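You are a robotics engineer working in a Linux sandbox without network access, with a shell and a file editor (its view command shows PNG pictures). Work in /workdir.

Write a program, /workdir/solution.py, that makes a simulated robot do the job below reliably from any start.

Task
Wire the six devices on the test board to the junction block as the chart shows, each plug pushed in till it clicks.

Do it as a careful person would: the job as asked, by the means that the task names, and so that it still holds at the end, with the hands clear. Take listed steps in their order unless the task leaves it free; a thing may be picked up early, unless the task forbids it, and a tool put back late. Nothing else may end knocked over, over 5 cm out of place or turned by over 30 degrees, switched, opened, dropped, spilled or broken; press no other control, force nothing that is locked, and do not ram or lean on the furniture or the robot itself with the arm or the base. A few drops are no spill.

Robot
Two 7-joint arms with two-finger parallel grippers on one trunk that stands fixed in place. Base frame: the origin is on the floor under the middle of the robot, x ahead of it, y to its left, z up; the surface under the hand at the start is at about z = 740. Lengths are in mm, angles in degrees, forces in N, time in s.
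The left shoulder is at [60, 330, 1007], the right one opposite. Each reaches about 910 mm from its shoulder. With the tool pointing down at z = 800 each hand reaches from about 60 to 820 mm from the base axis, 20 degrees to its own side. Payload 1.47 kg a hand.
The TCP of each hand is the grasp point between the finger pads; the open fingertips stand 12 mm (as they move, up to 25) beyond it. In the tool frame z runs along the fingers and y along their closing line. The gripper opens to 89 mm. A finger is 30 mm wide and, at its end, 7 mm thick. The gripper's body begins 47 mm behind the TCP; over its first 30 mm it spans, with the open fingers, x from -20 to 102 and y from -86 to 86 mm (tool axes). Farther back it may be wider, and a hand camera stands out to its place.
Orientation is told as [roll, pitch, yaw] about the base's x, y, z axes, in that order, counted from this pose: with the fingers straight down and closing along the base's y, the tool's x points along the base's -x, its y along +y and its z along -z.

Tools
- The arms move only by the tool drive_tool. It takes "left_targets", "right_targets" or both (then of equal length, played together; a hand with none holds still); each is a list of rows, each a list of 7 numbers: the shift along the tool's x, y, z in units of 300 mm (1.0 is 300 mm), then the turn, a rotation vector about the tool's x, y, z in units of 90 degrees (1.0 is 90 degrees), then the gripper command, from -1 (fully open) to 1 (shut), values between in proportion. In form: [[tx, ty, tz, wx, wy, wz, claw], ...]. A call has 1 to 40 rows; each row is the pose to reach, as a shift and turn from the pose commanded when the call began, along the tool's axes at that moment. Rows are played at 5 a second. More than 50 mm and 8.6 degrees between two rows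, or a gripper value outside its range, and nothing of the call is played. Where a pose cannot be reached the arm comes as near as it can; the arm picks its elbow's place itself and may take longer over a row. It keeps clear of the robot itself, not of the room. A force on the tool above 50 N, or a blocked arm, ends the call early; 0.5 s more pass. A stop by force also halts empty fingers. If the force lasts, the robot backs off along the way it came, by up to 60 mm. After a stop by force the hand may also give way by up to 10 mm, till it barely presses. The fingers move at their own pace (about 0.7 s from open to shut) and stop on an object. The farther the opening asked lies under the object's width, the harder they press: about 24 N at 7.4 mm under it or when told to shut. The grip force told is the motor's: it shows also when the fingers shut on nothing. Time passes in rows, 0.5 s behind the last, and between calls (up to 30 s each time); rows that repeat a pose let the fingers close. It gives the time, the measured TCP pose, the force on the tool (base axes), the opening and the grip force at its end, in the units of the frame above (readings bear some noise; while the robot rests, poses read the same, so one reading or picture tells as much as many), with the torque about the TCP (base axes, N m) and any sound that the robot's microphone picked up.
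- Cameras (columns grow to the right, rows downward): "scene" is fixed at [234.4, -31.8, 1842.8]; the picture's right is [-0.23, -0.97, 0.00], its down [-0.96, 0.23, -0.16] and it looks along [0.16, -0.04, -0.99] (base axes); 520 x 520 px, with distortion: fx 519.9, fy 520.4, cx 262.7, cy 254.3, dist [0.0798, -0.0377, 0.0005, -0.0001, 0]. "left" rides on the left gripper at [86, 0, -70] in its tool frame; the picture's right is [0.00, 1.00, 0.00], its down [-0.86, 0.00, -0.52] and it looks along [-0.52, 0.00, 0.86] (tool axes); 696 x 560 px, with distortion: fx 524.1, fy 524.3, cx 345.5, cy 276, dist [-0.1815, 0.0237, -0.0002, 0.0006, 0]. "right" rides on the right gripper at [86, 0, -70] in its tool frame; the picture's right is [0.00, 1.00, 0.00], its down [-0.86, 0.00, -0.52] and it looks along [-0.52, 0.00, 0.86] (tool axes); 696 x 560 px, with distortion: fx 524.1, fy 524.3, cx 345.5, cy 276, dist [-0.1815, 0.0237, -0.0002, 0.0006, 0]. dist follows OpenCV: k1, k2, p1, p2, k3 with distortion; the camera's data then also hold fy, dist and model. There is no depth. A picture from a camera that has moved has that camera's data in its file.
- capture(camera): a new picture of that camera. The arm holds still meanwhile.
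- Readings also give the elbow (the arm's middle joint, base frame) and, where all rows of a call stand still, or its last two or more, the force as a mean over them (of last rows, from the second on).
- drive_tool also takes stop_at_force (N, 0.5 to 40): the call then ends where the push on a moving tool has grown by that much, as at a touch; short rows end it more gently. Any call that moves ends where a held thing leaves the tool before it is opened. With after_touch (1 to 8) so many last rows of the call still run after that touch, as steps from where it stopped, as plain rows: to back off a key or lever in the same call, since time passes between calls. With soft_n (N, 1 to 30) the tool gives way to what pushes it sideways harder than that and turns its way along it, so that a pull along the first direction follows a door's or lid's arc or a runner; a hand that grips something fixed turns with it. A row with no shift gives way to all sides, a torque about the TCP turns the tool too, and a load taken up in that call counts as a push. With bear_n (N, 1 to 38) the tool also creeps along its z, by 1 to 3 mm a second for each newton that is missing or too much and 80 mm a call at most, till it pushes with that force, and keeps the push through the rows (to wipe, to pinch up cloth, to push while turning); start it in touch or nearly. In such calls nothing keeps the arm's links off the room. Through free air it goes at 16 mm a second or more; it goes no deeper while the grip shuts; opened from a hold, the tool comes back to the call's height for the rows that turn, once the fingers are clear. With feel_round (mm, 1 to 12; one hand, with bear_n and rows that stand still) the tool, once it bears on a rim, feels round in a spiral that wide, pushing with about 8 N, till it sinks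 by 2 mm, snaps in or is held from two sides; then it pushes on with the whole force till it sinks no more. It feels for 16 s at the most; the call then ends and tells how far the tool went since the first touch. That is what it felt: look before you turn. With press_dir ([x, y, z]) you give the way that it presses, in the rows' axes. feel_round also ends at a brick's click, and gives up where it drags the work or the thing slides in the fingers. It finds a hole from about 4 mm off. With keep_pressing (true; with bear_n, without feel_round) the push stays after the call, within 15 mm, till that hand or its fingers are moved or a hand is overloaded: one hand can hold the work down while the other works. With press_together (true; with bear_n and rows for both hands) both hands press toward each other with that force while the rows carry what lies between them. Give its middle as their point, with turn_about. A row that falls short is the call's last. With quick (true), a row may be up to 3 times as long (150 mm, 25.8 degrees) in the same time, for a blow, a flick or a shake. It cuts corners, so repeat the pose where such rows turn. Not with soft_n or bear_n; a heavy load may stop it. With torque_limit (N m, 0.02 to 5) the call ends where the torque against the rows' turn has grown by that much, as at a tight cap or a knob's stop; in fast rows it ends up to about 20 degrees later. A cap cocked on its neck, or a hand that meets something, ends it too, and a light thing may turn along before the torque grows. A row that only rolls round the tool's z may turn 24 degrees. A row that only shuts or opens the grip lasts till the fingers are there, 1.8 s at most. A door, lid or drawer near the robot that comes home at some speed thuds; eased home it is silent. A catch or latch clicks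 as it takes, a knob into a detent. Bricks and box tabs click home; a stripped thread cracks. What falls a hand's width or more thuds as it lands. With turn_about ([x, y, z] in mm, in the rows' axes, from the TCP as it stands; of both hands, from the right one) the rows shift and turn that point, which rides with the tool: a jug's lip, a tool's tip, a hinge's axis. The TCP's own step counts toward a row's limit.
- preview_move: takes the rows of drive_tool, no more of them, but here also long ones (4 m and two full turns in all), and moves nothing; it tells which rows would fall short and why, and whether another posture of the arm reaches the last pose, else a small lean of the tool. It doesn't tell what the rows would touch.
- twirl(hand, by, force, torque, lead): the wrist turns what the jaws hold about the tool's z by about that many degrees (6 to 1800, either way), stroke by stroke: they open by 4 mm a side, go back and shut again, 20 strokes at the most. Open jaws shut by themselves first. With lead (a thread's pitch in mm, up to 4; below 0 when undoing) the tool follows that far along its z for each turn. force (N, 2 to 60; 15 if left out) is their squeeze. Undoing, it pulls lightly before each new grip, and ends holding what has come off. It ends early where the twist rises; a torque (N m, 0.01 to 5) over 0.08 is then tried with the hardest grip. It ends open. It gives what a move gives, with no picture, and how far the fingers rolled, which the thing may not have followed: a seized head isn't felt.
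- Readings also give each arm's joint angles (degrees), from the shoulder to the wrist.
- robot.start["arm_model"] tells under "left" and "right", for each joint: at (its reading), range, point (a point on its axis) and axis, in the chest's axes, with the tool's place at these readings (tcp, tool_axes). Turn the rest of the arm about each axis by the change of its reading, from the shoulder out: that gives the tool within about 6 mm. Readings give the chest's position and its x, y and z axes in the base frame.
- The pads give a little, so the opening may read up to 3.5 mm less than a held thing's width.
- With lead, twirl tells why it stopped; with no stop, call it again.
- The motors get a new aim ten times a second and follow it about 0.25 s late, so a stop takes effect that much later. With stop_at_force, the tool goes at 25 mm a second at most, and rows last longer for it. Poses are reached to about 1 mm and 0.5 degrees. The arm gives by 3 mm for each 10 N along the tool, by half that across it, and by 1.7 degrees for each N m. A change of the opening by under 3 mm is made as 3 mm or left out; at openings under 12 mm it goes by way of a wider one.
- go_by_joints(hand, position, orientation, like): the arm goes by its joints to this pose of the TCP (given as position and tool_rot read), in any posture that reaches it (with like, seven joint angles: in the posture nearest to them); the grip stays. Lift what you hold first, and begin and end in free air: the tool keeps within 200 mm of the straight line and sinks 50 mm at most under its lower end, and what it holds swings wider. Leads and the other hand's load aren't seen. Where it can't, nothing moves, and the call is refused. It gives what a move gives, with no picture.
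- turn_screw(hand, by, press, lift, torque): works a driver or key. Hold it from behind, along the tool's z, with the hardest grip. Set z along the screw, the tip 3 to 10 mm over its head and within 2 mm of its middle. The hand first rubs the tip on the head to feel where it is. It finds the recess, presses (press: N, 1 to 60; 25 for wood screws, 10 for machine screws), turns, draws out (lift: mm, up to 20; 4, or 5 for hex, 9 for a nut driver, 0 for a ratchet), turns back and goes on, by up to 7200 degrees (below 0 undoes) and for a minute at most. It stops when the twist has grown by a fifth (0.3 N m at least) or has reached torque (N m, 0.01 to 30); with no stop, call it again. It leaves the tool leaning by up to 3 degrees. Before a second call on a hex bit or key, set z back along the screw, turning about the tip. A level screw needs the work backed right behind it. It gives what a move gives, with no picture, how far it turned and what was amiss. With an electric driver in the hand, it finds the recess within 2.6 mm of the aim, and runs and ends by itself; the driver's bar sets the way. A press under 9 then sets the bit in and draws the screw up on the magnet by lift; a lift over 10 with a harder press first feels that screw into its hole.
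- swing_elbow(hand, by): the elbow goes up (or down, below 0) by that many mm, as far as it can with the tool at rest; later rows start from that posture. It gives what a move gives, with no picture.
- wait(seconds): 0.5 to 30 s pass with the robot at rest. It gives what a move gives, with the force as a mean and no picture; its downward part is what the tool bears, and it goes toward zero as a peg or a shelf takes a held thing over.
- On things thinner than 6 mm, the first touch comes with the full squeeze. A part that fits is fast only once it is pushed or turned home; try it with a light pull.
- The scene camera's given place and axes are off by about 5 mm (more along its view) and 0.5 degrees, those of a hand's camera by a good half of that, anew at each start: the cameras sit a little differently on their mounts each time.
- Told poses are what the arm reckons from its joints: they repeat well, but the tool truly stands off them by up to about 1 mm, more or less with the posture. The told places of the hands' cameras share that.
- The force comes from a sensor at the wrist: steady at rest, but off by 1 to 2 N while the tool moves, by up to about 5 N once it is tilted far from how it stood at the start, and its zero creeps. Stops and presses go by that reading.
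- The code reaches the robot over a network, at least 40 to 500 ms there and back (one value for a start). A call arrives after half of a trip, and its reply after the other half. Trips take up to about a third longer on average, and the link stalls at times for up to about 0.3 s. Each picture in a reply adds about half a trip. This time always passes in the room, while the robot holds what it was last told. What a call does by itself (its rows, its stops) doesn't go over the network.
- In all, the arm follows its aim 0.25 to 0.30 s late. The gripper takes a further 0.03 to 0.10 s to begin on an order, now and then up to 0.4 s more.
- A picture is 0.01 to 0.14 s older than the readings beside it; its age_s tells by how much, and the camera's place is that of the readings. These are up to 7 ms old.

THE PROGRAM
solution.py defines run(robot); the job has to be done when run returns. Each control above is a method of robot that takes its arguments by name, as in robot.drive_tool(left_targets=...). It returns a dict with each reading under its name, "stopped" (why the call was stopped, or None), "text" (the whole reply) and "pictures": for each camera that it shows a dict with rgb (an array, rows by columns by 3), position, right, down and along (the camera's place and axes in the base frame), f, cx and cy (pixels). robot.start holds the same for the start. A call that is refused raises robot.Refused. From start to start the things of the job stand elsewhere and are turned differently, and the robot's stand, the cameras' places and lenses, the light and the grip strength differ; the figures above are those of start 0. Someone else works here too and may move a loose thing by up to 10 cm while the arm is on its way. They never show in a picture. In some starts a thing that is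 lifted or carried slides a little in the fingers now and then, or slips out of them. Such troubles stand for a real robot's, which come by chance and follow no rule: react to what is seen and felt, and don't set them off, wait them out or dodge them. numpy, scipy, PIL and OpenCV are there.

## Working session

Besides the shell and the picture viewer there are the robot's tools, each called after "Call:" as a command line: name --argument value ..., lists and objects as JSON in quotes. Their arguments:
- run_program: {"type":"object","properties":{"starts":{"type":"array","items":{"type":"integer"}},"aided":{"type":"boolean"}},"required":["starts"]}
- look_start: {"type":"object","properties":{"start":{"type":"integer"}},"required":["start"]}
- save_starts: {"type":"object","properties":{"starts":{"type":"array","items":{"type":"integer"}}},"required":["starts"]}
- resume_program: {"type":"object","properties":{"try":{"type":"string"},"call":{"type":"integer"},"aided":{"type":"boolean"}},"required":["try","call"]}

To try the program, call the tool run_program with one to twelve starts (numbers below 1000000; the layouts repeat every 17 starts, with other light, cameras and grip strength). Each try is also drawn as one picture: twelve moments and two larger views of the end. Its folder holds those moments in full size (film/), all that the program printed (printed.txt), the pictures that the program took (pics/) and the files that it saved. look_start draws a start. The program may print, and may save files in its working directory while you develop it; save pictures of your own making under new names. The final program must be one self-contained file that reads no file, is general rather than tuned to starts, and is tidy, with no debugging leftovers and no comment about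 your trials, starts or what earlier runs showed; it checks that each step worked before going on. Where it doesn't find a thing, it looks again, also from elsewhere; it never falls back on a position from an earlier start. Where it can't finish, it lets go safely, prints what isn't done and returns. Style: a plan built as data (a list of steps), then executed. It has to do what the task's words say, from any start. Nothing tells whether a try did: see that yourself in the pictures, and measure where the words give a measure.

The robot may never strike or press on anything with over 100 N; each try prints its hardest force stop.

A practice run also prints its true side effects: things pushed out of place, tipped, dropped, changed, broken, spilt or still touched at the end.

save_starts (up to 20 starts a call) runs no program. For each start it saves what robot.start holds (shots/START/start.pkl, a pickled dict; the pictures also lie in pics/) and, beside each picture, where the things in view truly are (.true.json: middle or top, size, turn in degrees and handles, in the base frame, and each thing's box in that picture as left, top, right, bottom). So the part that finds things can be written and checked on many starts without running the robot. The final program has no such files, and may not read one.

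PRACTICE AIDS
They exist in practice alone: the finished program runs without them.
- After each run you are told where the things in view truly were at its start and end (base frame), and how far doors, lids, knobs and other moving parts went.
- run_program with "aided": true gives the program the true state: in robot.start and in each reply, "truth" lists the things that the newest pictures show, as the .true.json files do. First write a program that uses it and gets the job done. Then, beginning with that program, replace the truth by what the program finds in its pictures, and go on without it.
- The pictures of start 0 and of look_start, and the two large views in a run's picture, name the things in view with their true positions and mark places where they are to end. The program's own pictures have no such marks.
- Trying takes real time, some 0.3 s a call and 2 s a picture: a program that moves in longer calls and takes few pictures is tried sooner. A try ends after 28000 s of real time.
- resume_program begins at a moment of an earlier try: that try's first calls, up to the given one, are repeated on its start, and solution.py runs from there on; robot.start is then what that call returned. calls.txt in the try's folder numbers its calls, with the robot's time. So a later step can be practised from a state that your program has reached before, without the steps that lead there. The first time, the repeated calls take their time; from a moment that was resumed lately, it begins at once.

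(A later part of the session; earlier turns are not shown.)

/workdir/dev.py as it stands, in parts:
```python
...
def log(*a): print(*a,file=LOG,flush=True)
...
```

Call:
run_program --starts '[7,10,0,1,2,3]' --aided true

```text
start 7: the program ran to its end; ended at 457 s after 271 calls; force stops 3, the hardest at 70 N; side effects: tb grey2 lead is still touched; picture: runs/015_start7/film.png
truly, at the start (base frame, mm): yellow lead middle [260.0, 182.0, 727.0]; yellow plug middle [319.0, 301.0, 747.0], turned -38.0 degrees; yellow plug middle [351.0, 275.0, 747.0], turned -39.0 degrees; grey lead middle [286.0, -241.0, 740.0]; grey plug middle [316.0, -110.0, 747.0], turned -22.0 degrees; grey plug middle [354.0, -126.0, 747.0], turned -22.0 degrees; grey lead middle [341.0, -486.0, 743.0]; grey plug middle [337.0, -352.0, 747.0], turned 172.0 degrees; grey plug middle [379.0, -357.0, 747.0], turned 171.0 degrees; yellow lead middle [471.0, 63.0, 743.0]; yellow plug middle [415.0, 172.0, 747.0], turned 38.0 degrees; yellow plug middle [448.0, 197.0, 747.0], turned -143.0 degrees; grey lead middle [429.0, -189.0, 743.0]; grey plug middle [440.0, -55.0, 747.0], turned 166.0 degrees; grey plug middle [481.0, -65.0, 747.0], turned 164.0 degrees; grey lead middle [482.0, -527.0, 743.0]
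truly, at the end (base frame, mm): yellow lead middle [260.0, 182.0, 727.0]; yellow plug middle [319.0, 301.0, 747.0], turned -38.0 degrees; yellow plug middle [351.0, 275.0, 747.0], turned -39.0 degrees; grey lead middle [286.0, -241.0, 740.0]; grey plug middle [316.0, -110.0, 747.0], turned -22.0 degrees; grey plug middle [354.0, -126.0, 747.0], turned -22.0 degrees; grey lead middle [474.0, -425.0, 769.0]; grey plug middle [551.0, -327.0, 777.0], turned 73.0 degrees; grey plug middle [296.0, -457.0, 749.0], turned -17.0 degrees; yellow lead middle [630.0, 10.0, 853.0]; yellow plug middle [567.0, -99.0, 796.0], turned 14.0 degrees; yellow plug middle [560.0, 140.0, 810.0], turned -16.0 degrees; grey lead middle [601.0, -497.0, 751.0]; grey plug middle [599.0, -395.0, 759.0], turned -76.0 degrees; grey lead middle [482.0, -527.0, 743.0]; grey plug middle [482.0, -392.0, 747.0], turned -172.0 degrees
wire the vacuum switch: the grey plug cannot be reached
wire the vacuum switch: the grey plug cannot be reached
EXC Refused('row 1 steps farther than a row can; nothing moved') [('g', 'try: r=f(**kw)'), ('call', 'return self._answer()'), ('_answer', 'raise Refused(got["refused"])')]

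start 10: the program ran to its end; ended at 1289 s after 653 calls; force stops 0; side effects: none; picture: runs/015_start10/film.png
truly, at the start (base frame, mm): yellow lead middle [390.0, 229.0, 743.0]; yellow plug middle [364.0, 361.0, 747.0], turned 4.0 degrees; yellow plug middle [406.0, 363.0, 747.0], turned -178.0 degrees; grey lead middle [299.0, -146.0, 743.0]; grey plug middle [294.0, -12.0, 747.0], turned 173.0 degrees; grey plug middle [335.0, -17.0, 747.0], turned 171.0 degrees; grey lead middle [271.0, -458.0, 743.0]; grey plug middle [284.0, -324.0, 747.0], turned 165.0 degrees; grey plug middle [324.0, -334.0, 747.0], turned 165.0 degrees; yellow lead middle [432.0, 228.0, 744.0]; yellow plug middle [472.0, 356.0, 747.0], turned -26.0 degrees; yellow plug middle [511.0, 337.0, 747.0], turned -26.0 degrees; grey lead middle [400.0, -142.0, 743.0]; grey plug middle [400.0, -7.0, 747.0], turned 171.0 degrees; grey plug middle [442.0, -14.0, 747.0], turned 169.0 degrees; grey lead middle [424.0, -408.0, 743.0]
truly, at the end (base frame, mm): yellow lead middle [568.0, 76.0, 859.0]; yellow plug middle [510.0, 190.0, 809.0], turned 19.0 degrees; yellow plug middle [519.0, -48.0, 795.0], turned -54.0 degrees; grey lead middle [564.0, -277.0, 858.0]; grey plug middle [519.0, -151.0, 795.0], turned 82.0 degrees; grey plug middle [510.0, -390.0, 800.0], turned -37.0 degrees; grey lead middle [536.0, -18.0, 818.0]; grey plug middle [509.0, 115.0, 805.0], turned -131.0 degrees; grey plug middle [517.0, -117.0, 795.0], turned -19.0 degrees; yellow lead middle [534.0, -134.0, 837.0]; yellow plug middle [517.0, -83.0, 795.0], turned 10.0 degrees; yellow plug middle [510.0, -250.0, 801.0], turned 135.0 degrees; grey lead middle [584.0, -253.0, 864.0];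 grey plug middle [517.0, -185.0, 795.0], turned 11.0 degrees; grey plug middle [510.0, -315.0, 800.0], turned -45.0 degrees; grey lead middle [529.0, -15.0, 830.0]
wire the emergency stop: it is not certain which plug is the lead's second one
wire the vacuum switch: the grey plug is not where it was
wire the light barrier: the grey plug is not where it was
wire the light barrier: the grey plug is not where it was
wire the tag scanner: the grey plug cannot be reached
wire the tag scanner: the grey plug cannot be reached
All six devices are wired.

start 0: the program ran to its end; ended at 2656 s after 1247 calls; force stops 0; side effects: none; picture: runs/015_start0/film.png
truly, at the start (base frame, mm): yellow lead middle [425.0, 204.0, 744.0]; yellow plug middle [433.0, 334.0, 747.0], turned -10.0 degrees; yellow plug middle [475.0, 327.0, 747.0], turned 170.0 degrees; grey lead middle [343.0, -214.0, 744.0]; grey plug middle [319.0, -84.0, 747.0], turned 8.0 degrees; grey plug middle [343.0, -81.0, 747.0], turned 4.0 degrees; grey lead middle [356.0, -508.0, 743.0]; grey plug middle [343.0, -374.0, 747.0], turned 176.0 degrees; grey plug middle [385.0, -377.0, 747.0], turned 176.0 degrees; yellow lead middle [367.0, 134.0, 743.0]; yellow plug middle [417.0, 259.0, 747.0], turned -26.0 degrees; yellow plug middle [453.0, 237.0, 747.0], turned 148.0 degrees; grey lead middle [399.0, -210.0, 744.0]; grey plug middle [456.0, -89.0, 747.0], turned -29.0 degrees; grey plug middle [484.0, -107.0, 747.0], turned -34.0 degrees; grey lead middle [498.0, -522.0, 743.0]
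truly, at the end (base frame, mm): yellow lead middle [637.0, 21.0, 844.0]; yellow plug middle [568.0, -98.0, 796.0], turned 18.0 degrees; yellow plug middle [560.0, 140.0, 809.0], turned -15.0 degrees; grey lead middle [417.0, -162.0, 745.0]; grey plug middle [306.0, -91.0, 749.0], turned -40.0 degrees; grey plug middle [319.0, -76.0, 748.0], turned 46.0 degrees; grey lead middle [628.0, -318.0, 819.0]; grey plug middle [559.0, -440.0, 799.0], turned 70.0 degrees; grey plug middle [569.0, -200.0, 796.0], turned -31.0 degrees; yellow lead middle [630.0, -218.0, 854.0]; yellow plug middle [568.0, -133.0, 795.0], turned 9.0 degrees; yellow plug middle [560.0, -300.0, 801.0], turned -17.0 degrees; grey lead middle [429.0, -32.0, 770.0]; grey plug middle [487.0, -67.0, 748.0], turned -36.0 degrees; grey plug middle [386.0, -67.0, 748.0], turned 87.0 degrees; grey lead middle [586.0, -75.0, 821.0]
wire the vacuum switch: it is not certain which plug is the lead's second one
wire the vacuum switch: it is not certain which plug is the lead's second one
wire the vacuum switch: it is not certain which plug is the lead's second one
wire the vacuum switch: it is not certain which plug is the lead's second one
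wire the vacuum switch: it is not certain which plug is the lead's second one
wire the light barrier: the left hand did not arrive (out of reach)
wire the light barrier: the left hand did not arrive (out of reach)
wire the light barrier: it is not certain which plug is the lead's second one
wire the light barrier: the grey plug is not where it was
wire the tag scanner: the fingers did not come down on the table
wire the tag scanner: the fingers did not come down on the table
wire the tag scanner: the grey plug does not lie free
wire the tag scanner: the plug has moved in the fingers
wire the tag scanner: the grey plug is not where it was
wire the vacuum switch: the plug did not click into the vacuum switch
wire the vacuum switch: it is not certain which plug is the lead's second one
wire the vacuum switch: the fingers did not close on a plug
wire the vacuum switch: the fingers did not close on a plug
wire the vacuum switch: the fingers did not close on a plug
wire the tag scanner: the fingers did not come down on the table
wire the tag scanner: the grey plug is not where it was
wire the tag scanner: the grey plug is not where it was
wire the tag scanner: the plug did not click into the port 1
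wire the tag scanner: the fingers did not come down on the table
Not plugged in: tag scanner, vacuum switch, port 1, port 6.

start 1: the program ran to its end; ended at 1501 s after 880 calls; force stops 0; side effects: none; picture: runs/015_start1/film.png
truly, at the start (base frame, mm): yellow lead middle [379.0, 338.0, 743.0]; yellow plug middle [322.0, 459.0, 747.0], turned 17.0 degrees; yellow plug middle [362.0, 471.0, 747.0], turned -164.0 degrees; grey lead middle [296.0, -19.0, 743.0]; grey plug middle [294.0, 115.0, 747.0], turned 172.0 degrees; grey plug middle [335.0, 109.0, 747.0], turned 170.0 degrees; grey lead middle [317.0, -315.0, 743.0]; grey plug middle [300.0, -182.0, 747.0], turned 178.0 degrees; grey plug middle [342.0, -183.0, 747.0], turned 177.0 degrees; yellow lead middle [449.0, 339.0, 745.0]; yellow plug middle [452.0, 433.0, 747.0], turned 40.0 degrees; yellow plug middle [485.0, 458.0, 747.0], turned -143.0 degrees; grey lead middle [381.0, -81.0, 744.0]; grey plug middle [373.0, 27.0, 747.0], turned 146.0 degrees; grey plug middle [408.0, 4.0, 747.0], turned -33.0 degrees; grey lead middle [430.0, -298.0, 743.0]
truly, at the end (base frame, mm): yellow lead middle [566.0, 165.0, 858.0]; yellow plug middle [510.0, 288.0, 810.0], turned 38.0 degrees; yellow plug middle [519.0, 51.0, 795.0], turned -177.0 degrees; grey lead middle [588.0, -153.0, 838.0]; grey plug middle [518.0, -85.0, 795.0], turned 16.0 degrees; grey plug middle [510.0, -214.0, 799.0], turned -43.0 degrees; grey lead middle [508.0, -206.0, 805.0]; grey plug middle [518.0, -51.0, 795.0], turned 29.0 degrees; grey plug middle [509.0, -290.0, 800.0], turned -37.0 degrees; yellow lead middle [553.0, -48.0, 832.0]; yellow plug middle [518.0, 17.0, 795.0], turned -39.0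 degrees; yellow plug middle [510.0, -150.0, 801.0], turned 132.0 degrees; grey lead middle [560.0, 107.0, 835.0]; grey plug middle [510.0, 215.0, 805.0], turned -125.0 degrees; grey plug middle [518.0, -18.0, 795.0], turned -13.0 degrees; grey lead middle [571.0, 159.0, 843.0]
wire the emergency stop: the left hand did not arrive (out of reach)
wire the emergency stop: the plug did not click into the emergency stop
wire the vacuum switch: the plug did not click into the vacuum switch
wire the gate switch: the yellow plug cannot be reached
wire the gate switch: the yellow plug cannot be reached
wire the gate switch: it is not certain which plug is the lead's second one
wire the gate switch: it is not certain which plug is the lead's second one
wire the gate switch: the right hand did not arrive (stopped in row 3 (right hand): the held thing left the tool; the commanded pose is now the measured one)
wire the tag scanner: the grey plug cannot be reached
wire the tag scanner: the grey plug cannot be reached
All six devices are wired.

start 2: the program ran to its end; ended at 1528 s after 853 calls; force stops 0; side effects: none; picture: runs/015_start2/film.png
truly, at the start (base frame, mm): yellow lead middle [383.0, 189.0, 743.0]; yellow plug middle [389.0, 323.0, 747.0], turned 163.0 degrees; yellow plug middle [430.0, 314.0, 747.0], turned 168.0 degrees; grey lead middle [291.0, -202.0, 741.0]; grey plug middle [320.0, -70.0, 747.0], turned -22.0 degrees; grey plug middle [359.0, -86.0, 747.0], turned -22.0 degrees; grey lead middle [368.0, -491.0, 743.0]; grey plug middle [338.0, -361.0, 747.0], turned -176.0 degrees; grey plug middle [380.0, -358.0, 747.0], turned -177.0 degrees; yellow lead middle [385.0, 47.0, 743.0]; yellow plug middle [429.0, 173.0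, 747.0], turned 158.0 degrees; yellow plug middle [464.0, 155.0, 747.0], turned 151.0 degrees; grey lead middle [382.0, -166.0, 743.0]; grey plug middle [418.0, -37.0, 747.0], turned 155.0 degrees; grey plug middle [456.0, -54.0, 747.0], turned 153.0 degrees; grey lead middle [430.0, -515.0, 743.0]
truly, at the end (base frame, mm): yellow lead middle [627.0, -217.0, 867.0]; yellow plug middle [568.0, -134.0, 795.0], turned 14.0 degrees; yellow plug middle [560.0, -300.0, 801.0], turned -73.0 degrees; grey lead middle [631.0, -66.0, 846.0]; grey plug middle [560.0, 65.0, 805.0], turned -136.0 degrees; grey plug middle [568.0, -167.0, 795.0], turned 1.0 degrees; grey lead middle [633.0, -319.0, 826.0]; grey plug middle [560.0, -440.0, 799.0], turned 65.0 degrees; grey plug middle [569.0, -201.0, 795.0], turned -13.0 degrees; yellow lead middle [629.0, 10.0, 864.0]; yellow plug middle [560.0, 140.0, 809.0], turned -129.0 degrees; yellow plug middle [568.0, -99.0, 795.0], turned -26.0 degrees; grey lead middle [385.0, -170.0, 743.0]; grey plug middle [443.0, -57.0, 747.0], turned -37.0 degrees; grey plug middle [462.0, -57.0, 747.0], turned 149.0 degrees; grey lead middle [632.0, -306.0, 865.0]
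wire the emergency stop: the left hand did not arrive (out of reach)
wire the emergency stop: the left hand did not arrive (out of reach)
wire the emergency stop: it is not certain which plug is the lead's second one
wire the emergency stop: it is not certain which plug is the lead's second one
wire the emergency stop: it is not certain which plug is the lead's second one
wire the light barrier: the left hand did not arrive (out of reach)
wire the light barrier: the left hand did not arrive (out of reach)
wire the light barrier: it is not certain which plug is the lead's second one
wire the light barrier: the fingers did not come down on the table
wire the tag scanner: the fingers did not come down on the table
wire the tag scanner: the fingers did not come down on the table
wire the tag scanner: the fingers did not come down on the table
wire the tag scanner: the fingers did not come down on the table
wire the tag scanner: the fingers did not come down on the table
wire the tag scanner: the fingers did not come down on the table
wire the tag scanner: the fingers did not come down on the table
wire the tag scanner: the fingers did not come down on the table
wire the tag scanner: the fingers did not come down on the table
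wire the tag scanner: the fingers did not come down on the table
Not plugged in: tag scanner, port 1.

start 3: the program ran to its end; ended at 1192 s after 631 calls; force stops 0; side effects: none; picture: runs/015_start3/film.png
truly, at the start (base frame, mm): yellow lead middle [298.0, 178.0, 742.0]; yellow plug middle [333.0, 307.0, 747.0], turned -25.0 degrees; yellow plug middle [371.0, 290.0, 747.0], turned -25.0 degrees; grey lead middle [354.0, -113.0, 744.0]; grey plug middle [346.0, 16.0, 747.0], turned -11.0 degrees; grey plug middle [388.0, 21.0, 748.0], turned -174.0 degrees; grey lead middle [326.0, -375.0, 743.0]; grey plug middle [355.0, -243.0, 747.0], turned 158.0 degrees; grey plug middle [394.0, -259.0, 747.0], turned 157.0 degrees; yellow lead middle [472.0, 319.0, 743.0]; yellow plug middle [542.0, 396.0, 747.0], turned -12.0 degrees; yellow plug middle [583.0, 388.0, 747.0], turned 167.0 degrees; grey lead middle [388.0, 10.0, 743.0]; grey plug middle [406.0, 142.0, 747.0], turned 163.0 degrees; grey plug middle [446.0, 131.0, 747.0], turned 163.0 degrees; grey lead middle [481.0, -301.0, 743.0]
truly, at the end (base frame, mm): yellow lead middle [614.0, 177.0, 858.0]; yellow plug middle [559.0, 290.0, 809.0], turned 45.0 degrees; yellow plug middle [568.0, 51.0, 795.0], turned -20.0 degrees; grey lead middle [633.0, 105.0, 860.0]; grey plug middle [567.0, -17.0, 795.0], turned 28.0 degrees; grey plug middle [560.0, 215.0, 805.0], turned 16.0 degrees; grey lead middle [609.0, -173.0, 864.0]; grey plug middle [568.0, -51.0, 795.0], turned 80.0 degrees; grey plug middle [559.0, -289.0, 799.0], turned -37.0 degrees; yellow lead middle [592.0, -98.0, 850.0]; yellow plug middle [567.0, 17.0, 795.0], turned 13.0 degrees; yellow plug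 middle [560.0, -150.0, 801.0], turned -47.0 degrees; grey lead middle [632.0, -159.0, 870.0]; grey plug middle [568.0, -85.0, 795.0], turned 28.0 degrees; grey plug middle [559.0, -215.0, 799.0], turned -36.0 degrees; grey lead middle [636.0, 95.0, 873.0]
wire the emergency stop: it is not certain which plug is the lead's second one
All six devices are wired.
```

```bash
cd /workdir; cat > sm.sh <<'E'
#!/bin/bash
# sm.sh runprefix : one line per event (no PUSH lines)
for d in runs/$1*; do echo "== $d"; grep -E "^[A-Z]{3,}|heard|REFUSED|capture" $d/log.txt | grep -vE "calibrate|survey|find_board|read_chart|^PUSH|^RING|^HOLD" | sed -E "s/Link\(device='([a-z]+)[a-z ]*', colour='([a-z]+)', port='port ([0-9])'\)/\1-\3/; s/^([0-9]+) [a-z_<]+ capture.*/c\1/; s/^([0-9]+) [a-z_<]+ ([LR]) t([0-9]+).*heard: ([^']*)'.*/#\1 \2 \4/; s/ +/ /g; s/array//g; s/np.float32//g; s/747.5//g; s/\.[0-9]//g; s/\.//g; s/crowd 0 hits False//; s/FOUND \[[ -]*[0-3] +-?[0-3] 0\] -?[0-9] *$/ok/" | tr '\n' ';' | sed -E 's/;(CHOOSE|AGAIN)/\n\1/g'; echo; done
E
./sm.sh 015_start3; ./sm.sh 015_start7;  ./sm.sh 015_start10
```

```text
== runs/015_start3
CHOOSE signal-5 right [ 392 -258 ] signal lamp [ 386 -456 ] -136 -50 12;c38;ok;c50;#59 R snap;c65;TAILS [(([35, 1, 0]), -20, 1)];c68;ok;c76;#84 R snap
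CHOOSE emergency-2 left [332 305 ] emergency stop [375 444 ] 140 -52 10;c100;ok;c111;c120;c129;c138;#147 L snap;c153;TAILS [(([ 11, -17, 0]), 32, 2)];c155;TAILS [(([ 11, -17, 0]), 32, 2)];TROUBLE it is not certain which plug is the lead's second one
AGAIN emergency-2 emergency stop [425 489 ] 124;#170 L pop;c177;c186;c196;c208;#217 L snap;c223;TAILS [(([ 13, -26, 0]), 31, 1)];c226;ok;c234;#240 L snap
CHOOSE vacuum-6 right [445 129 ] vacuum switch [ 375 -368 ] -140 -38 8;c256;ok;c267;c278;c289;c301;#309 R snap;c315;TAILS [(([62, 57, 0]), -47, 3)];c318;FOUND [-0 0 0] 1 crowd 05 hits True;SHIFT [ 436 -311 ] 174 [ 376 -351 ] 174 0 0;c332;FOUND [6 0 0] 4 ;c340;#349 R snap
CHOOSE light-4 left [335 32 ] port 4 [419 172 ] 128 -38 6;c365;ok;c376;#385 L snap;c391;TAILS [(([39, 3, 0]), 19, 1)];c394;FOUND [-0 0 0] 0 crowd 0 hits True;SHIFT [458 175 ] 147 [428 175 ] 117 0 0;c408;FOUND [2 2 0] 34 crowd 0 hits True;SHIFT [430 177 ] 151 [390 177 ] 151 20 180;c422;FOUND [6 5 0] 15 ;c430;#437 L snap
CHOOSE gate-3 left [541 394 ] port 3 [383 171 ] 140 -4 4;c454;FOUND [0 2 0] 0 crowd 0 hits True;SHIFT [541 396 ] 77 [441 406 ] 77 0 0;c467;FOUND [ 3 12 0] 30 ;c478;#485 L snap;c491;TAILS [(([ 60, -119, 0]), 37, 1)];c494;FOUND [-0 -0 0] 0 crowd 0 hits True;SHIFT [443 52 ] 177 [383 52 ] 177 0 0;c507;FOUND [ 31 -12 0] 12 crowd 0 hits True;SHIFT [414 40 ] -171 [384 40 ] -171 0 180;c520;FOUND [14 -4 0] 1 ;c528;#537 R snap
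CHOOSE tag-1 right [ 439 -180 ] port 1 [383 -68 ] -140 -30 3;c555;ok;c566;#575 R snap;c581;TAILS [(([83, 23, 0]), -19, 1)];c584;FOUND [-0 0 0] -2 crowd 0 hits True;SHIFT [466 -45 ] -160 [386 -45 ] -160 0 0;c597;ok;c605;#613 L snap;c619;EMPTY set();c623;EMPTY set();c626;EMPTY set();c629;EMPTY set();c631;
== runs/015_start7
CHOOSE signal-5 right [ 379 -359 ] signal lamp [ 375 -595 ] -140 -48 12;c38;ok;c49;#58 R snap;c64;TAILS [(([-1, 28, 0]), -35, 3)];c67;ok;c75;#81 R snap
CHOOSE emergency-2 left [415 170 ] port 2 [383 55 ] 140 -51 10;c97;ok;c108;#117 L snap;c123;TAILS [(([ 70, -60, 0]), 33, 1)];c126;FOUND [-0 0 0] 0 crowd 0 hits True;SHIFT [453 -4 ] 173 [383 5 ] 173 0 0;c139;ok;c147;c159;#167 L snap
CHOOSE vacuum-6 left [439 -57 ] port 6 [407 -56 ] 132 -46 8;c184;ok;c195;#201 L snap;c207;TAILS [(([ 90, -37, 0]), 25, 1)];c210;c212;FOUND [-1 1 0] 2 crowd 09 hits True;TROUBLE the grey plug cannot be reached;c214;TAILS [(([ 90, -38, 0]), 25, 1)];c217;c219;FOUND [-1 2 0] 2 crowd 0 hits True;TROUBLE the grey plug cannot be reached
AGAIN vacuum-6 vacuum switch [ 365 -507 ] -144;#235 R pop;#236 R pop;#237 R pop;c243;c255;270 press<push_home drive_tool REFUSED row 1 steps farther than a row can; nothing moved;c271;
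== runs/015_start10
CHOOSE signal-5 right [333 -17 ] signal lamp [ 376 -589 ] -124 -36 12;c42;ok;c53;#61 R snap;c67;TAILS [(([28, -6, 0]), -20, 1)];c70;ok;c78;#87 R snap
CHOOSE emergency-2 left [361 360 ] port 2 [344 118 ] 136 -27 10;c103;ok;c115;#124 L snap;c130;TAILS [];c132;TAILS [];TROUBLE it is not certain which plug is the lead's second one
AGAIN emergency-2 emergency stop [324 344 ] 140;#147 L pop;c155;#163 L snap;c169;TAILS [(([ 77, -33, 0]), 21, 3)];c172;ok;c180;#193 L snap
CHOOSE vacuum-6 left [398 -9 ] port 6 [333 -30 ] 140 -46 8;c210;ok;c221;#230 L snap;c236;TAILS [(([52, 15, 0]), 11, 1)];c239;FOUND [ 0 -0 0] 0 crowd 0 hits True;SHIFT [385 -15 ] 150 [375 -15 ] 120 0 0;c252;c254;TROUBLE the grey plug is not where it was;c256;TAILS [(([ 34, -17, 0]), 31, 1)];c259;FOUND [0 0 0] 0 crowd 0 hits True;SHIFT [367 -46 ] 171 [327 -46 ] 171 0 180;c272;FOUND [ 3 -5 0] -6 ;c280;#287 R snap
CHOOSE light-4 right [ 323 -335 ] port 4 [ 313 -244 ] -148 -23 6;c305;ok;c316;#323 R snap;c329;TAILS [(([134, 50, 0]), 5, 1)];c332;c334;TROUBLE the grey plug is not where it was;c336;TAILS [(([135, 50, 0]), 2, 1)];c339;c341;TROUBLE the grey plug is not where it was
AGAIN light-4 port 4 [333 37 ] 140;#357 L pop;c364;#370 L snap;c376;TAILS [(([ 32, -41, 0]), 2, 1)];c379;FOUND [1 0 0] 1 crowd 0 hits True;SHIFT [366 -3 ] 143 [346 -3 ] 143 0 180;c392;ok;c400;#415 L snap
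CHOOSE gate-3 left [471 354 ] port 3 [333 71 ] 140 -50 4;c432;ok;c445;#453 L snap;c459;TAILS [(([64, 27, 0]), -3, 1)];c462;FOUND [-0 -1 0] -1 crowd 0 hits True;SHIFT [397 98 ] 137 [387 98 ] 107 0 0;c475;FOUND [ 1 -2 0] 18 crowd 0 hits True;SHIFT [388 96 ] 125 [368 96 ] 125 0 180;c488;FOUND [2 1 0] 11 crowd 0 hits True;SHIFT [370 97 ] 136 [350 97 ] 136 0 180;c501;ok;c509;#518 R snap
CHOOSE tag-1 right [ 408 -279 ] port 1 [ 333 -169 ] -140 -31 2;c536;ok;c547;#554 R snap;c560;TAILS [(([114, 85, 0]), -76, 1)];c563;FOUND [-0 -2 0] -5 crowd 01 hits True;TROUBLE the grey plug cannot be reached;c565;TAILS [(([114, 85, 0]), -76, 1)];c568;FOUND [-0 -2 0] -5 crowd 02 hits True;TROUBLE the grey plug cannot be reached
AGAIN tag-1 port 1 [333 139 ] 140;#584 L pop;c591;#599 L snap;c605;TAILS [(([ 61, -35, 0]), 7, 1)];c608;FOUND [ 1 -0 0] 0 crowd 0 hits True;SHIFT [395 104 ] 147 [375 104 ] 117 20 180;c621;ok;c629;#636 L snap;c642;EMPTY set();c645;EMPTY set();c648;EMPTY set();c651;EMPTY set();c653;
```

View /workdir/runs/015_start3/film.png

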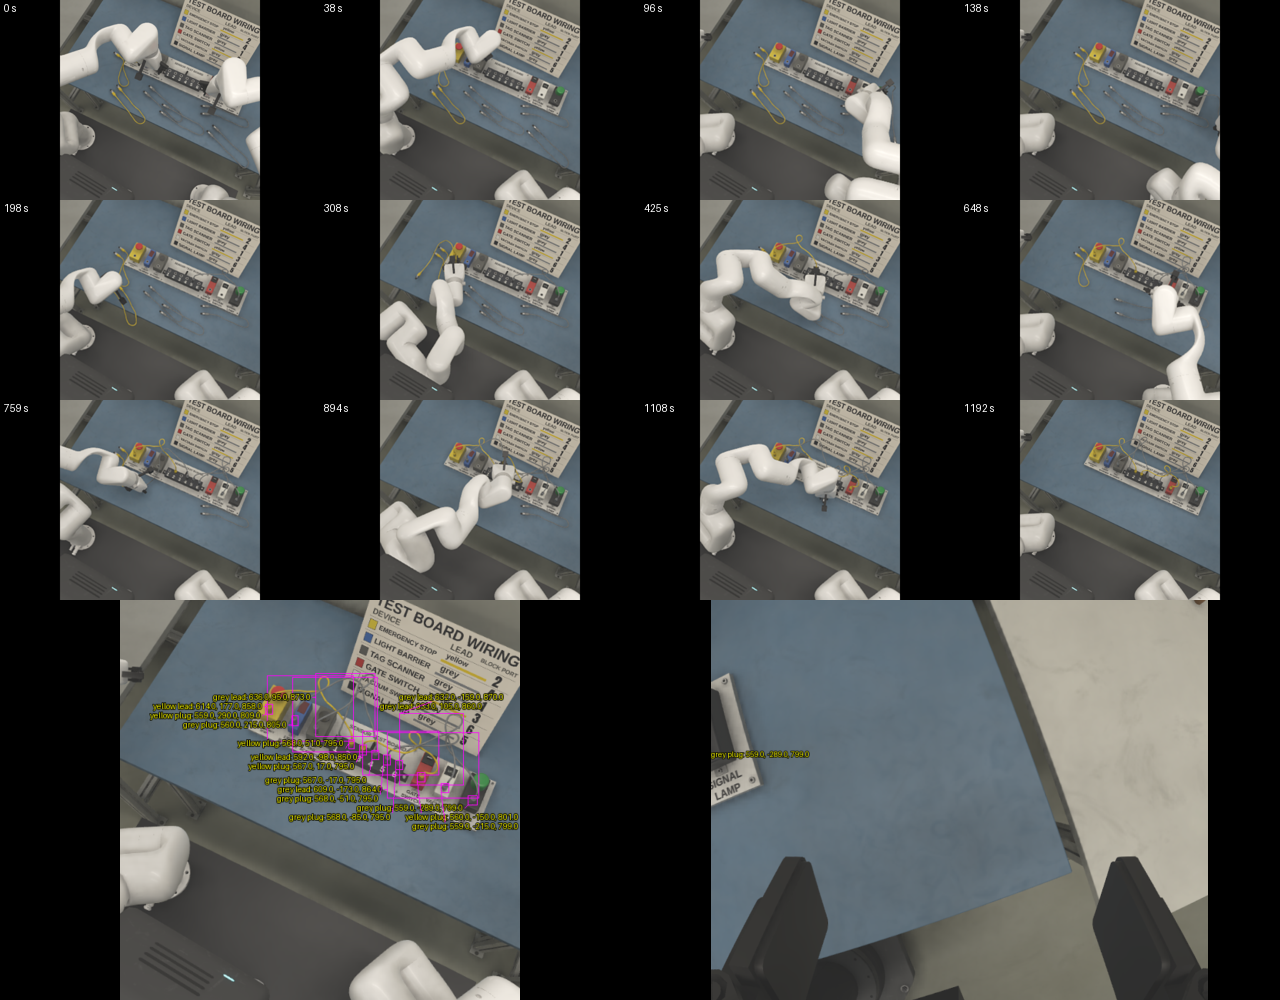

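```bash
cd /workdir; cat > pu.py <<'E'
# push summary: pu.py runprefix [all]
import sys,glob,re
for d in sorted(glob.glob('runs/'+sys.argv[1]+'*')):
    print('==',d); cur=None; out=[]
    for l in open(d+'/log.txt'):
        if ' capture ' in l: c=l.split()[0]; 
        if l.startswith('HOLD'): cur=dict(c=c,hold=re.sub(' +',' ',l[5:-1]),push=[],snap=False); out.append(cur)
        if l.startswith('RING'): cur['ring']=re.sub(' +',' ',l[5:-1])
        if l.startswith('PUSH'): cur['push'].append([float(x) for x in re.findall(r'-?\d+\.?\d*',l)])
        if 'snap' in l and cur: cur['snap']=True
        if 'press<' in l: cur['hand']=l.split()[2]
    for o in out:
        if len(sys.argv)>2 or not o['snap'] or len(o['push'])>6:
            print(o['c'],o.get('hand'),o['hold'],o.get('ring'),'SNAP' if o['snap'] else '-',' | '.join('%.1f %.1f %.1f F%.0f %.0f %.0f'%tuple(p[2:]) for p in (o['push'] if len(o['push'])<4 else [o['push'][0],o['push'][2],o['push'][-1]])),len(o['push']))
    print(len(out),sum(o['snap'] for o in out))
E
python3 pu.py 015_start3 all; python3 pu.py 015_start10 all
```

```text
== runs/015_start3
50 R [ 1.2 0.2 -0.2] -0.73 signal lamp [ 0.1 0.5 -0. ] SNAP 0.5 -0.2 -1.6 F1 -2 6 | -0.3 -0.3 -4.7 F0 -2 15 | -1.4 -0.4 -8.7 F2 -2 13 4
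76 R [ 1.7 -0.3 0.7] -0.41 port 5 [-0.2 0.3 0. ] SNAP 1.0 0.2 -1.6 F1 -1 6 | 0.7 0.2 -4.7 F5 -1 14 | 0.5 -0.0 -8.8 F8 1 13 4
111 L [ 0.5 -1. -3.9] -0.57 emergency stop [-0.4 1.3 -0. ] - 0.6 0.3 0.3 F-1 0 6 | 0.6 0.3 0.3 F2 -1 13 | 0.3 0.3 0.2 F3 -0 18 3
120 L [ 0.3 -0.8 -3.6] -0.55 emergency stop [-0.3 1.2 0. ] - 0.6 0.1 0.1 F-1 -0 6 | 0.6 0.1 0.1 F1 0 12 | 0.5 0.1 0.0 F1 -0 18 3
129 L [ 0.7 -0.7 -3.6] -0.58 emergency stop [-0.5 1.3 0. ] - 0.4 -0.1 0.3 F-2 0 8 | 0.4 -0.1 0.3 F-0 -1 13 | 0.4 -0.0 0.2 F2 -1 16 3
138 L [ 0.8 -0.7 -4. ] -0.54 emergency stop [-0.5 1.1 0. ] SNAP -0.8 -0.3 -3.4 F-3 1 6 | -0.8 -0.5 -5.6 F-3 0 15 | -0.8 -0.2 -9.3 F0 -0 14 4
177 L [ 1.4 -0.9 -1.9] -0.6 emergency stop [-0.5 1. -0. ] - 0.0 0.8 -0.4 F-0 0 6 | 0.1 0.8 -0.4 F-1 1 13 | 0.1 0.8 -0.4 F2 0 17 3
186 L [ 1.2 -1. -2. ] -0.57 emergency stop [-0.4 1.1 0. ] - -0.1 -0.9 -0.1 F-0 0 6 | -0.2 -0.9 -0.1 F-0 -0 15 | -0.2 -0.9 -0.1 F-0 0 15 3
196 L [ 1.3 -0.8 -1.3] -0.55 emergency stop [-0.3 1.1 -0. ] - 0.3 -0.6 -0.3 F-0 0 6 | 0.4 -0.6 -0.3 F2 -1 14 | 0.3 -0.6 -0.2 F1 -1 16 3
208 L [ 1.3 -0.8 -1.9] -0.58 emergency stop [-0.2 1.1 0. ] SNAP -0.5 -0.1 -3.1 F-2 0 5 | -0.2 -0.0 -6.0 F2 -0 15 | -0.4 0.1 -9.9 F3 -1 15 4
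234 L [-0. -0.4 -0.3] -0.51 port 2 [-0.2 0.4 0. ] SNAP 1.0 -0.3 -2.5 F0 -0 5 | 0.4 -0.8 -5.8 F2 2 15 | -0.4 -0.4 -9.9 F4 1 12 4
267 R [ 2. 0.4 -3.8] -0.56 vacuum switch [ 0.4 0.2 -0. ] - 0.7 0.5 0.7 F-2 -0 6 | 0.7 0.5 0.7 F-1 -2 13 | 0.5 0.6 0.6 F-1 -2 18 3
278 R [ 2. 0.2 -7.3] -0.51 vacuum switch [ 0.2 0.4 -0. ] - 0.7 -0.5 0.4 F-1 1 3 | 1.0 -0.3 0.3 F-2 -3 16 | 1.0 -0.3 0.2 F-1 -1 16 3
289 R [ 2.3 0.1 -8.1] -0.53 vacuum switch [ 0.1 0.6 -0. ] - 0.9 0.2 0.3 F-1 1 5 | 0.8 0.3 0.2 F-1 -1 14 | 0.9 0.3 0.2 F-2 -2 17 3
301 R [ 2.1 0.3 -8.1] -0.52 vacuum switch [-0.1 0.3 0. ] SNAP 0.3 0.1 -3.7 F-1 -2 6 | 0.1 0.0 -5.1 F-1 -2 11 | 0.2 -0.0 -9.5 F2 0 9 3
340 R [-0.1 0.6 0.3] -0.54 port 6 [-0. 0. 0.] SNAP 0.7 -0.3 -2.8 F2 -1 6 | 0.8 -0.5 -5.8 F5 -1 15 | -0.0 -0.5 -10.0 F8 -0 12 4
376 L [-0.2 -1.2 -0.2] -0.52 port 4 [-0.8 1. -0. ] SNAP 0.7 0.5 -3.6 F2 -0 5 | -0.8 0.5 -6.7 F1 1 15 | -1.0 0.4 -11.1 F2 0 13 4
430 L [ 1.8 -0.9 5.2] -0.56 light barrier [-0.5 0.4 0. ] SNAP 0.2 -0.0 -2.2 F0 -0 5 | 0.4 -0.2 -5.2 F4 1 14 | 0.3 -0.1 -9.1 F7 -1 11 4
478 L [ 1.1 -0.6 -0.4] -0.55 port 3 [-0.1 1.3 0. ] SNAP 0.3 -0.6 -2.4 F1 -0 6 | -0.8 -0.6 -5.9 F2 -0 15 | -1.2 -0.5 -9.5 F2 0 13 4
528 R [0.4 0.3 0.1] -0.75 gate switch [-0. 0.3 0. ] SNAP 0.1 0.1 -2.2 F1 -1 6 | 0.1 0.2 -5.0 F4 -1 15 | -0.1 -0.1 -9.0 F5 -1 13 4
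566 R [ 0.7 0.3 -0.7] -0.56 port 1 [-0.6 0.3 -0. ] SNAP 0.5 -0.4 -2.0 F-0 -2 5 | -0.0 -0.6 -5.4 F2 -3 14 | -1.1 -0.2 -9.3 F3 1 12 4
605 L [ 0.6 -0.7 0. ] -0.58 tag scanner [-0.5 0.1 0. ] SNAP 0.0 -0.0 -2.3 F0 2 6 | -0.1 -0.2 -4.2 F2 2 10 | -0.1 -0.2 -8.5 F5 -1 9 3
22 13
== runs/015_start10
53 R [ 0.1 0.8 -0.2] -0.75 signal lamp [-0.4 -0.6 0. ] SNAP 0.8 -0.1 -1.5 F-1 -1 6 | 0.4 0.0 -3.0 F1 -1 13 | -0.7 0.1 -6.7 F2 -0 9 3
78 R [-0.8 -0. 0.4] -0.55 port 5 [ 0.4 0.2 -0. ] SNAP -0.2 -0.1 -3.6 F2 0 5 | -0.6 0.2 -5.9 F4 1 16 | -1.6 0.2 -9.4 F3 0 13 4
115 L [ 1.2 0.1 -0.9] -0.63 port 2 [-0.3 -0.6 0. ] SNAP 0.1 -1.0 -2.3 F-1 1 6 | -0.0 -0.8 -5.6 F1 1 16 | -1.0 -0.5 -9.2 F3 -0 13 4
155 L [ 1.1 -0.7 -2.8] -0.59 emergency stop [-0.1 -0.6 -0. ] SNAP -0.3 -0.0 -0.5 F-4 1 9 | -0.5 0.2 -6.3 F-0 0 16 | -0.6 0.2 -10.1 F2 -1 12 4
180 L [-0.4 0.1 -0.8] -0.62 port 2 [-0.3 -0.2 -0. ] SNAP 0.7 -0.2 -3.9 F3 -1 6 | 0.1 -0.7 -7.1 F5 3 15 | -0.7 -0.5 -11.7 F2 1 22 10
221 L [ 0.3 0.2 -0.9] -0.64 port 6 [-0.2 -0.8 0. ] SNAP -0.4 -0.7 -2.8 F-1 1 5 | -0.5 -0.6 -6.0 F0 2 14 | -1.3 -0.4 -10.0 F2 1 14 4
280 R [2.6 0.5 6. ] -0.65 vacuum switch [ 0.1 -0.2 0. ] SNAP -0.6 -0.1 -3.3 F-0 -1 6 | -0.6 0.0 -4.7 F2 -1 11 | -0.4 0.2 -9.0 F2 -1 9 3
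316 R [-0.1 0.3 0.6] -0.62 port 4 [ 0.6 -0.2 -0. ] SNAP -0.2 0.4 -1.6 F1 1 5 | -1.1 0.4 -4.4 F1 -1 15 | -2.0 0.6 -8.2 F1 -0 14 4
364 L [ 0.2 -0.1 -3.9] -0.5 port 4 [-0.4 -0.2 0. ] SNAP 0.5 -0.5 -2.3 F-0 3 6 | 0.4 -0.8 -5.4 F1 3 14 | -0.7 -0.5 -9.5 F3 1 13 4
400 L [ 1. -0.4 3. ] -0.61 light barrier [-0. -0.4 0. ] SNAP 0.2 -0.2 -4.1 F1 1 6 | -0.5 -0.0 -7.1 F3 2 17 | -0.9 -0.1 -11.6 F1 0 23 10
445 L [ 1. -0.4 -1.9] -0.65 port 3 [-0.5 -0.4 0. ] SNAP 0.3 -0.2 -1.8 F2 -1 6 | -0.7 -0.2 -5.0 F1 2 15 | -1.5 -0.3 -9.1 F2 0 14 4
509 R [0.1 0.7 0.5] -0.65 gate switch [-0.2 -0.2 -0. ] SNAP 0.3 0.2 -2.5 F-1 0 6 | 0.2 0.2 -4.0 F0 -1 16 | 0.0 0.2 -8.0 F3 1 10 4
547 R [ 0.1 0.2 -0.4] -0.66 port 1 [ 0.7 -0.1 0. ] SNAP 0.4 -0.1 -1.3 F0 -1 6 | -1.6 0.4 -7.4 F1 -1 12 | -1.6 0.3 -8.7 F1 -3 17 4
591 L [ 0.9 -0.1 2. ] -0.63 port 1 [-0.3 -0.4 0. ] SNAP 0.9 0.3 -4.2 F2 1 6 | 0.3 -0.2 -6.6 F4 2 15 | -0.9 -0.2 -10.4 F6 -1 12 4
629 L [-0.2 0.3 -0.1] -0.58 tag scanner [-0.1 -0.6 0. ] SNAP 0.3 -0.6 -4.5 F1 -0 6 | -1.1 -1.0 -7.7 F2 2 17 | -0.9 -0.7 -11.4 F2 -0 14 5
15 15
```

```bash
cd /workdir; for s in 0 1 2 7; do python3 pu.py 015_start$s | grep -v start10 | cut -c1-200; done 2>&1 | grep -vE "^(180|400) L" ; cat t10.py
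```

```text
== runs/015_start0
86 R [ 4.4 0.9 11.6] -0.68 signal lamp [-0.7 -0.2 0. ] SNAP 0.0 0.2 -3.5 F2 0 4 | -1.5 0.0 -7.2 F3 -2 17 | -1.0 -0.2 -11.8 F-3 -1 13 8
164 L [ 1.4 -0.5 -1.1] -0.61 emergency stop [-0. 0. 0.] - 0.5 -0.4 0.5 F-0 -0 6 | 0.5 -0.5 0.4 F-1 3 15 | 0.5 -0.6 0.4 F-0 2 16 3
206 R [ 1.3 0.8 -2.6] -0.62 vacuum switch [-0.6 0.1 -0. ] - 0.4 0.2 0.2 F-2 -2 7 | 0.3 0.2 0.2 F-2 -2 12 | 0.4 0.2 0.2 F-2 -2 17 3
218 R [ 1.5 0.7 -2.8] -0.62 vacuum switch [-0.8 0.1 0. ] - 0.2 0.2 -0.0 F-2 -2 7 | 0.2 0.2 -0.0 F-2 -1 12 | 0.2 0.3 -0.0 F-2 -2 18 3
228 R [ 1.5 0.9 -2.3] -0.62 vacuum switch [-1. 0.2 0. ] - 0.6 0.6 0.4 F0 -1 6 | 0.7 0.6 0.4 F1 -2 15 | 0.6 0.6 0.4 F0 -1 15 3
429 R [ 0.2 0.6 -1.1] -0.64 port 4 [-0.7 -0.2 0. ] SNAP 0.1 0.1 -4.0 F1 -2 5 | -0.5 -0.0 -6.7 F1 -3 17 | 0.0 -0.0 -11.4 F-1 2 12 8
474 L [-0.1 -0.8 3.1] -0.5 port 4 [-0.6 -0.9 0. ] - 0.0 -3.3 3.2 F-0 -1 8 | -5.0 -4.4 -0.3 F-2 -2 10 | 1.6 -4.5 -1.2 F0 1 30 12
495 L [-0.1 -0.4 -6.2] -0.56 port 4 [-0.5 -0.5 -0. ] - 1.6 0.3 -3.7 F4 -0 5 | 1.8 0.4 -6.7 F7 2 14 | -0.9 -0.3 -9.2 F8 3 29 12
514 L [-0.9 -0.1 1.5] -0.41 port 4 [-0.2 -0.2 -0. ] - 0.4 -1.1 3.3 F-1 1 7 | 0.4 -1.2 3.4 F1 0 10 | 0.3 -1.5 3.4 F0 2 16 3
844 R [-1.1 0.4 12.5] -0.26 port 1 None - -3.2 -0.1 -8.5 F0 -0 0 | -5.2 0.3 -11.8 F-4 -2 18 | -0.3 5.5 -14.6 F2 1 30 12
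865 R [-4.1 0.4 10.4] -0.28 port 1 None - -2.6 -0.0 -8.4 F-0 0 0 | -4.3 -0.3 -13.8 F-1 -2 19 | 0.1 0.8 -14.5 F-0 -0 30 12
886 None [-3.5 1.1 16.8] -0.25 None -  0
991 R [ 1.1 0.7 -3.7] -0.57 vacuum switch [-3.4 -0.7 -0. ] - 0.7 -0.4 -1.8 F1 -0 8 | 0.6 -0.2 -1.8 F-1 -2 15 | 0.6 -0.2 -1.7 F-0 -2 17 3
1002 R [ 1.9 0.8 -4. ] -0.6 vacuum switch [-3.4 -0.7 -0. ] - -0.2 0.2 -1.9 F-3 -3 10 | -0.1 0.4 -1.9 F-3 -2 14 | 0.1 0.5 -1.9 F-4 -3 18 3
1014 R [ 1.6 0.8 -4.2] -0.61 vacuum switch [-3.5 -0.8 0. ] - 0.3 -0.0 -2.0 F-1 -1 9 | 0.4 0.0 -1.9 F-2 -2 14 | 0.4 0.1 -2.0 F-1 -2 17 3
1024 R [ 1.7 0.6 -3.8] -0.61 vacuum switch [-3.5 -0.7 -0. ] - 0.9 -0.6 -1.8 F0 -2 11 | 0.9 -0.6 -1.8 F0 -1 11 | 0.8 -0.6 -1.8 F2 -2 18 3
1165 R [ 4.8 0.5 13.1] -0.47 port 1 [-0.4 0.1 0. ] - 0.3 0.6 -3.4 F2 -0 7 | 0.2 0.6 -3.4 F4 0 12 | 0.3 0.5 -3.5 F4 -1 17 3
1177 R [-3.1 1.1 7.8] -0.38 port 1 [-0.3 -0.1 -0. ] - 0.3 -0.4 -2.3 F0 -0 8 | 0.2 -0.4 -2.3 F1 -1 12 | 0.2 -0.4 -2.3 F4 -0 17 3
1189 R [-2.4 0.2 -7.6] -0.36 port 1 [-0.6 0.1 0. ] - 0.3 0.5 -2.2 F-2 -1 7 | 0.4 0.5 -2.2 F-1 -0 14 | 0.4 0.5 -2.2 F-0 0 16 3
1198 R [-0.3 0.8 -0.8] -0.47 port 1 [-0.5 -0. -0. ] - -0.0 -0.2 -5.1 F-1 -1 6 | -0.2 -0.4 -8.2 F4 0 15 | -1.7 0.2 -11.2 F0 -1 30 12
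34 16
== runs/015_start1
154 L [-0.2 -1.6 -1.6] -0.47 emergency stop [0.8 0.8 0. ] - 0.3 0.1 2.0 F-2 -0 4 | 0.4 0.2 2.0 F-2 2 17 | 0.3 0.1 1.9 F-1 2 14 3
164 L [ 0.1 -1.6 -2.8] -0.5 emergency stop [0.9 0.7 0. ] - 1.5 0.5 2.1 F-0 0 0 | 1.5 0.7 2.0 F1 3 18 | 1.5 0.6 2.0 F2 2 15 3
173 L [ 0.2 -1.4 -2.9] -0.48 emergency stop [ 0.9 0.7 -0. ] - 0.0 0.6 1.9 F-2 -0 3 | 0.1 0.5 1.9 F-2 4 17 | 0.2 0.6 2.0 F-2 1 14 3
185 L [-0.3 -1.4 -1.7] -0.48 emergency stop [ 0.7 0.7 -0. ] - 1.2 1.2 2.1 F-0 -0 1 | 1.2 1.1 1.9 F-0 4 20 | 1.1 1.1 2.0 F2 0 12 3
224 L [ 0.7 -1.8 -3.9] -0.6 emergency stop [0.6 0.7 0. ] - 0.6 0.4 0.4 F-0 -1 3 | 0.6 0.2 0.3 F-1 4 18 | 0.7 0.2 0.3 F0 1 14 3
236 L [ 0.1 -1.8 -3.5] -0.65 emergency stop [0.6 0.7 0. ] - 0.6 0.6 0.4 F-1 -0 4 | 0.6 0.5 0.3 F-2 4 18 | 0.6 0.5 0.3 F0 0 13 3
304 R [ 0.4 -0.3 -3.5] -0.57 vacuum switch [ 0.5 -0.7 0. ] - -0.2 0.0 -0.6 F-1 -1 6 | -0.1 0.1 -0.6 F-2 -4 17 | -0.0 0.2 -0.7 F-2 -2 16 3
313 R [ 0.8 -0.5 -4.1] -0.55 vacuum switch [ 0.5 -0.2 0. ] - 0.0 -0.2 -1.1 F-2 -2 8 | 0.1 -0.0 -1.0 F-2 -2 14 | -0.0 -0.1 -1.1 F-1 -2 16 3
322 R [-0. -0.5 -4.1] -0.58 vacuum switch [ 0.7 -0.4 0. ] - -0.1 -0.3 -4.7 F0 -2 6 | -0.3 -0.3 -6.6 F0 -3 17 | 0.2 -0.5 -9.3 F5 -1 31 12
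343 R [-0.9 -0.6 -3.7] -0.61 vacuum switch [-0. -0. 0.] - 0.1 0.3 -2.7 F-1 -2 11 | 0.1 0.5 -2.7 F-1 -3 13 | -0.1 0.6 -2.6 F1 -1 16 3
625 R [-0.6 -0.9 -0.3] -0.54 gate switch [-0. -1. 0.] - -0.3 0.2 -0.4 F-1 -2 9 | -0.2 0.2 -0.4 F-1 -2 12 | 0.2 0.3 -0.1 F-1 -3 18 3
636 R [-0.7 -0.4 -1.5] -0.56 gate switch [-0.4 -1.3 -0. ] SNAP -0.8 2.3 -3.0 F-1 1 5 | -1.5 2.3 -6.3 F-3 -2 17 | -0.5 1.7 -10.9 F-8 0 20 10
681 None [1.1 0.6 1.7] -0.47 port 3 [-0.2 -0.3 -0. ] -  0
29 17
15 15
== runs/015_start2
16 16
== runs/015_start7
147 L [ 0.5 0.5 -2.7] -0.6 emergency stop [ 0.2 -0.1 -0. ] - 0.8 -0.7 2.0 F-1 -0 4 | 0.9 -0.8 2.1 F-2 2 16 | 0.8 -0.7 2.0 F-0 1 15 3
243 R [ 1.2 -0.7 9.7] -0.54 vacuum switch [-0.5 0.1 0. ] - -0.2 -0.5 -1.7 F1 -2 10 | -0.3 -0.5 -1.8 F2 -2 12 | -0.2 -0.5 -1.9 F1 -3 18 3
255 drive_tool [ -3.4 0.6 -11.6] -0.48 vacuum switch [-0.3 -0.1 0. ] - -0.0 0.1 -2.0 F-3 -2 12 | 1.4 0.2 -3.4 F-2 -2 17 | 2.9 0.7 -13.5 F-3 -1 5 10
8 5
from off import *; import sol; from sol import *
import sys,re
runs=[r.split('/')[-1] for a in sys.argv[1:] for r in sorted(glob.glob('runs/'+a+'*'))]
for run in runs:
    L=open(f'runs/{run}/log.txt').read().split('\n')
    for c in caps(run):
        p=pickle.load(open(f'runs/{run}/c{c}.pkl','rb'))
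        if not p['who'].startswith('plug_in'): continue
        r=p['reading']; h=p['cam']; A=Rotation.from_euler('xyz',r[h+'_tool_rot'],degrees=True).as_matrix()@FINGERS_DOWN; P=np.array(r[h+'_position'])
        tr=[x for x in p['truth'] if 'plug' in x['name'] and np.linalg.norm(np.array(x['centre'])-P)<38]
        i=[k for k,l in enumerate(L) if l.startswith(f'{c} ')][0]
        seq=[]
        for l in L[i+2:]:
            if not re.match(r'\d+ (plug_in|touch<push|push_home)',l): break
            seq.append(l)
        ok=any('snap' in l for l in seq); n=sum('touch<' in l for l in seq)
        for x in tr: print(run,c,h[0],L[i+1][5:40].ljust(35),'OK ' if ok else 'BAD',n,len(seq),'centre',((np.array(x['centre'])-P)@A).round(1),'tilt',x['tilt'],'yaw',x['yaw'],'tool',np.round(r[h+'_tool_rot']),r[h+'_width'])
        if not tr: print(run,c,h[0],L[i+1][5:40].ljust(35),'OK ' if ok else 'BAD',n,len(seq))
print('nominal',NOSE_IN_TOOL-25*np.array([-np.cos(np.radians(20)),0,np.sin(np.radians(20))]))
```

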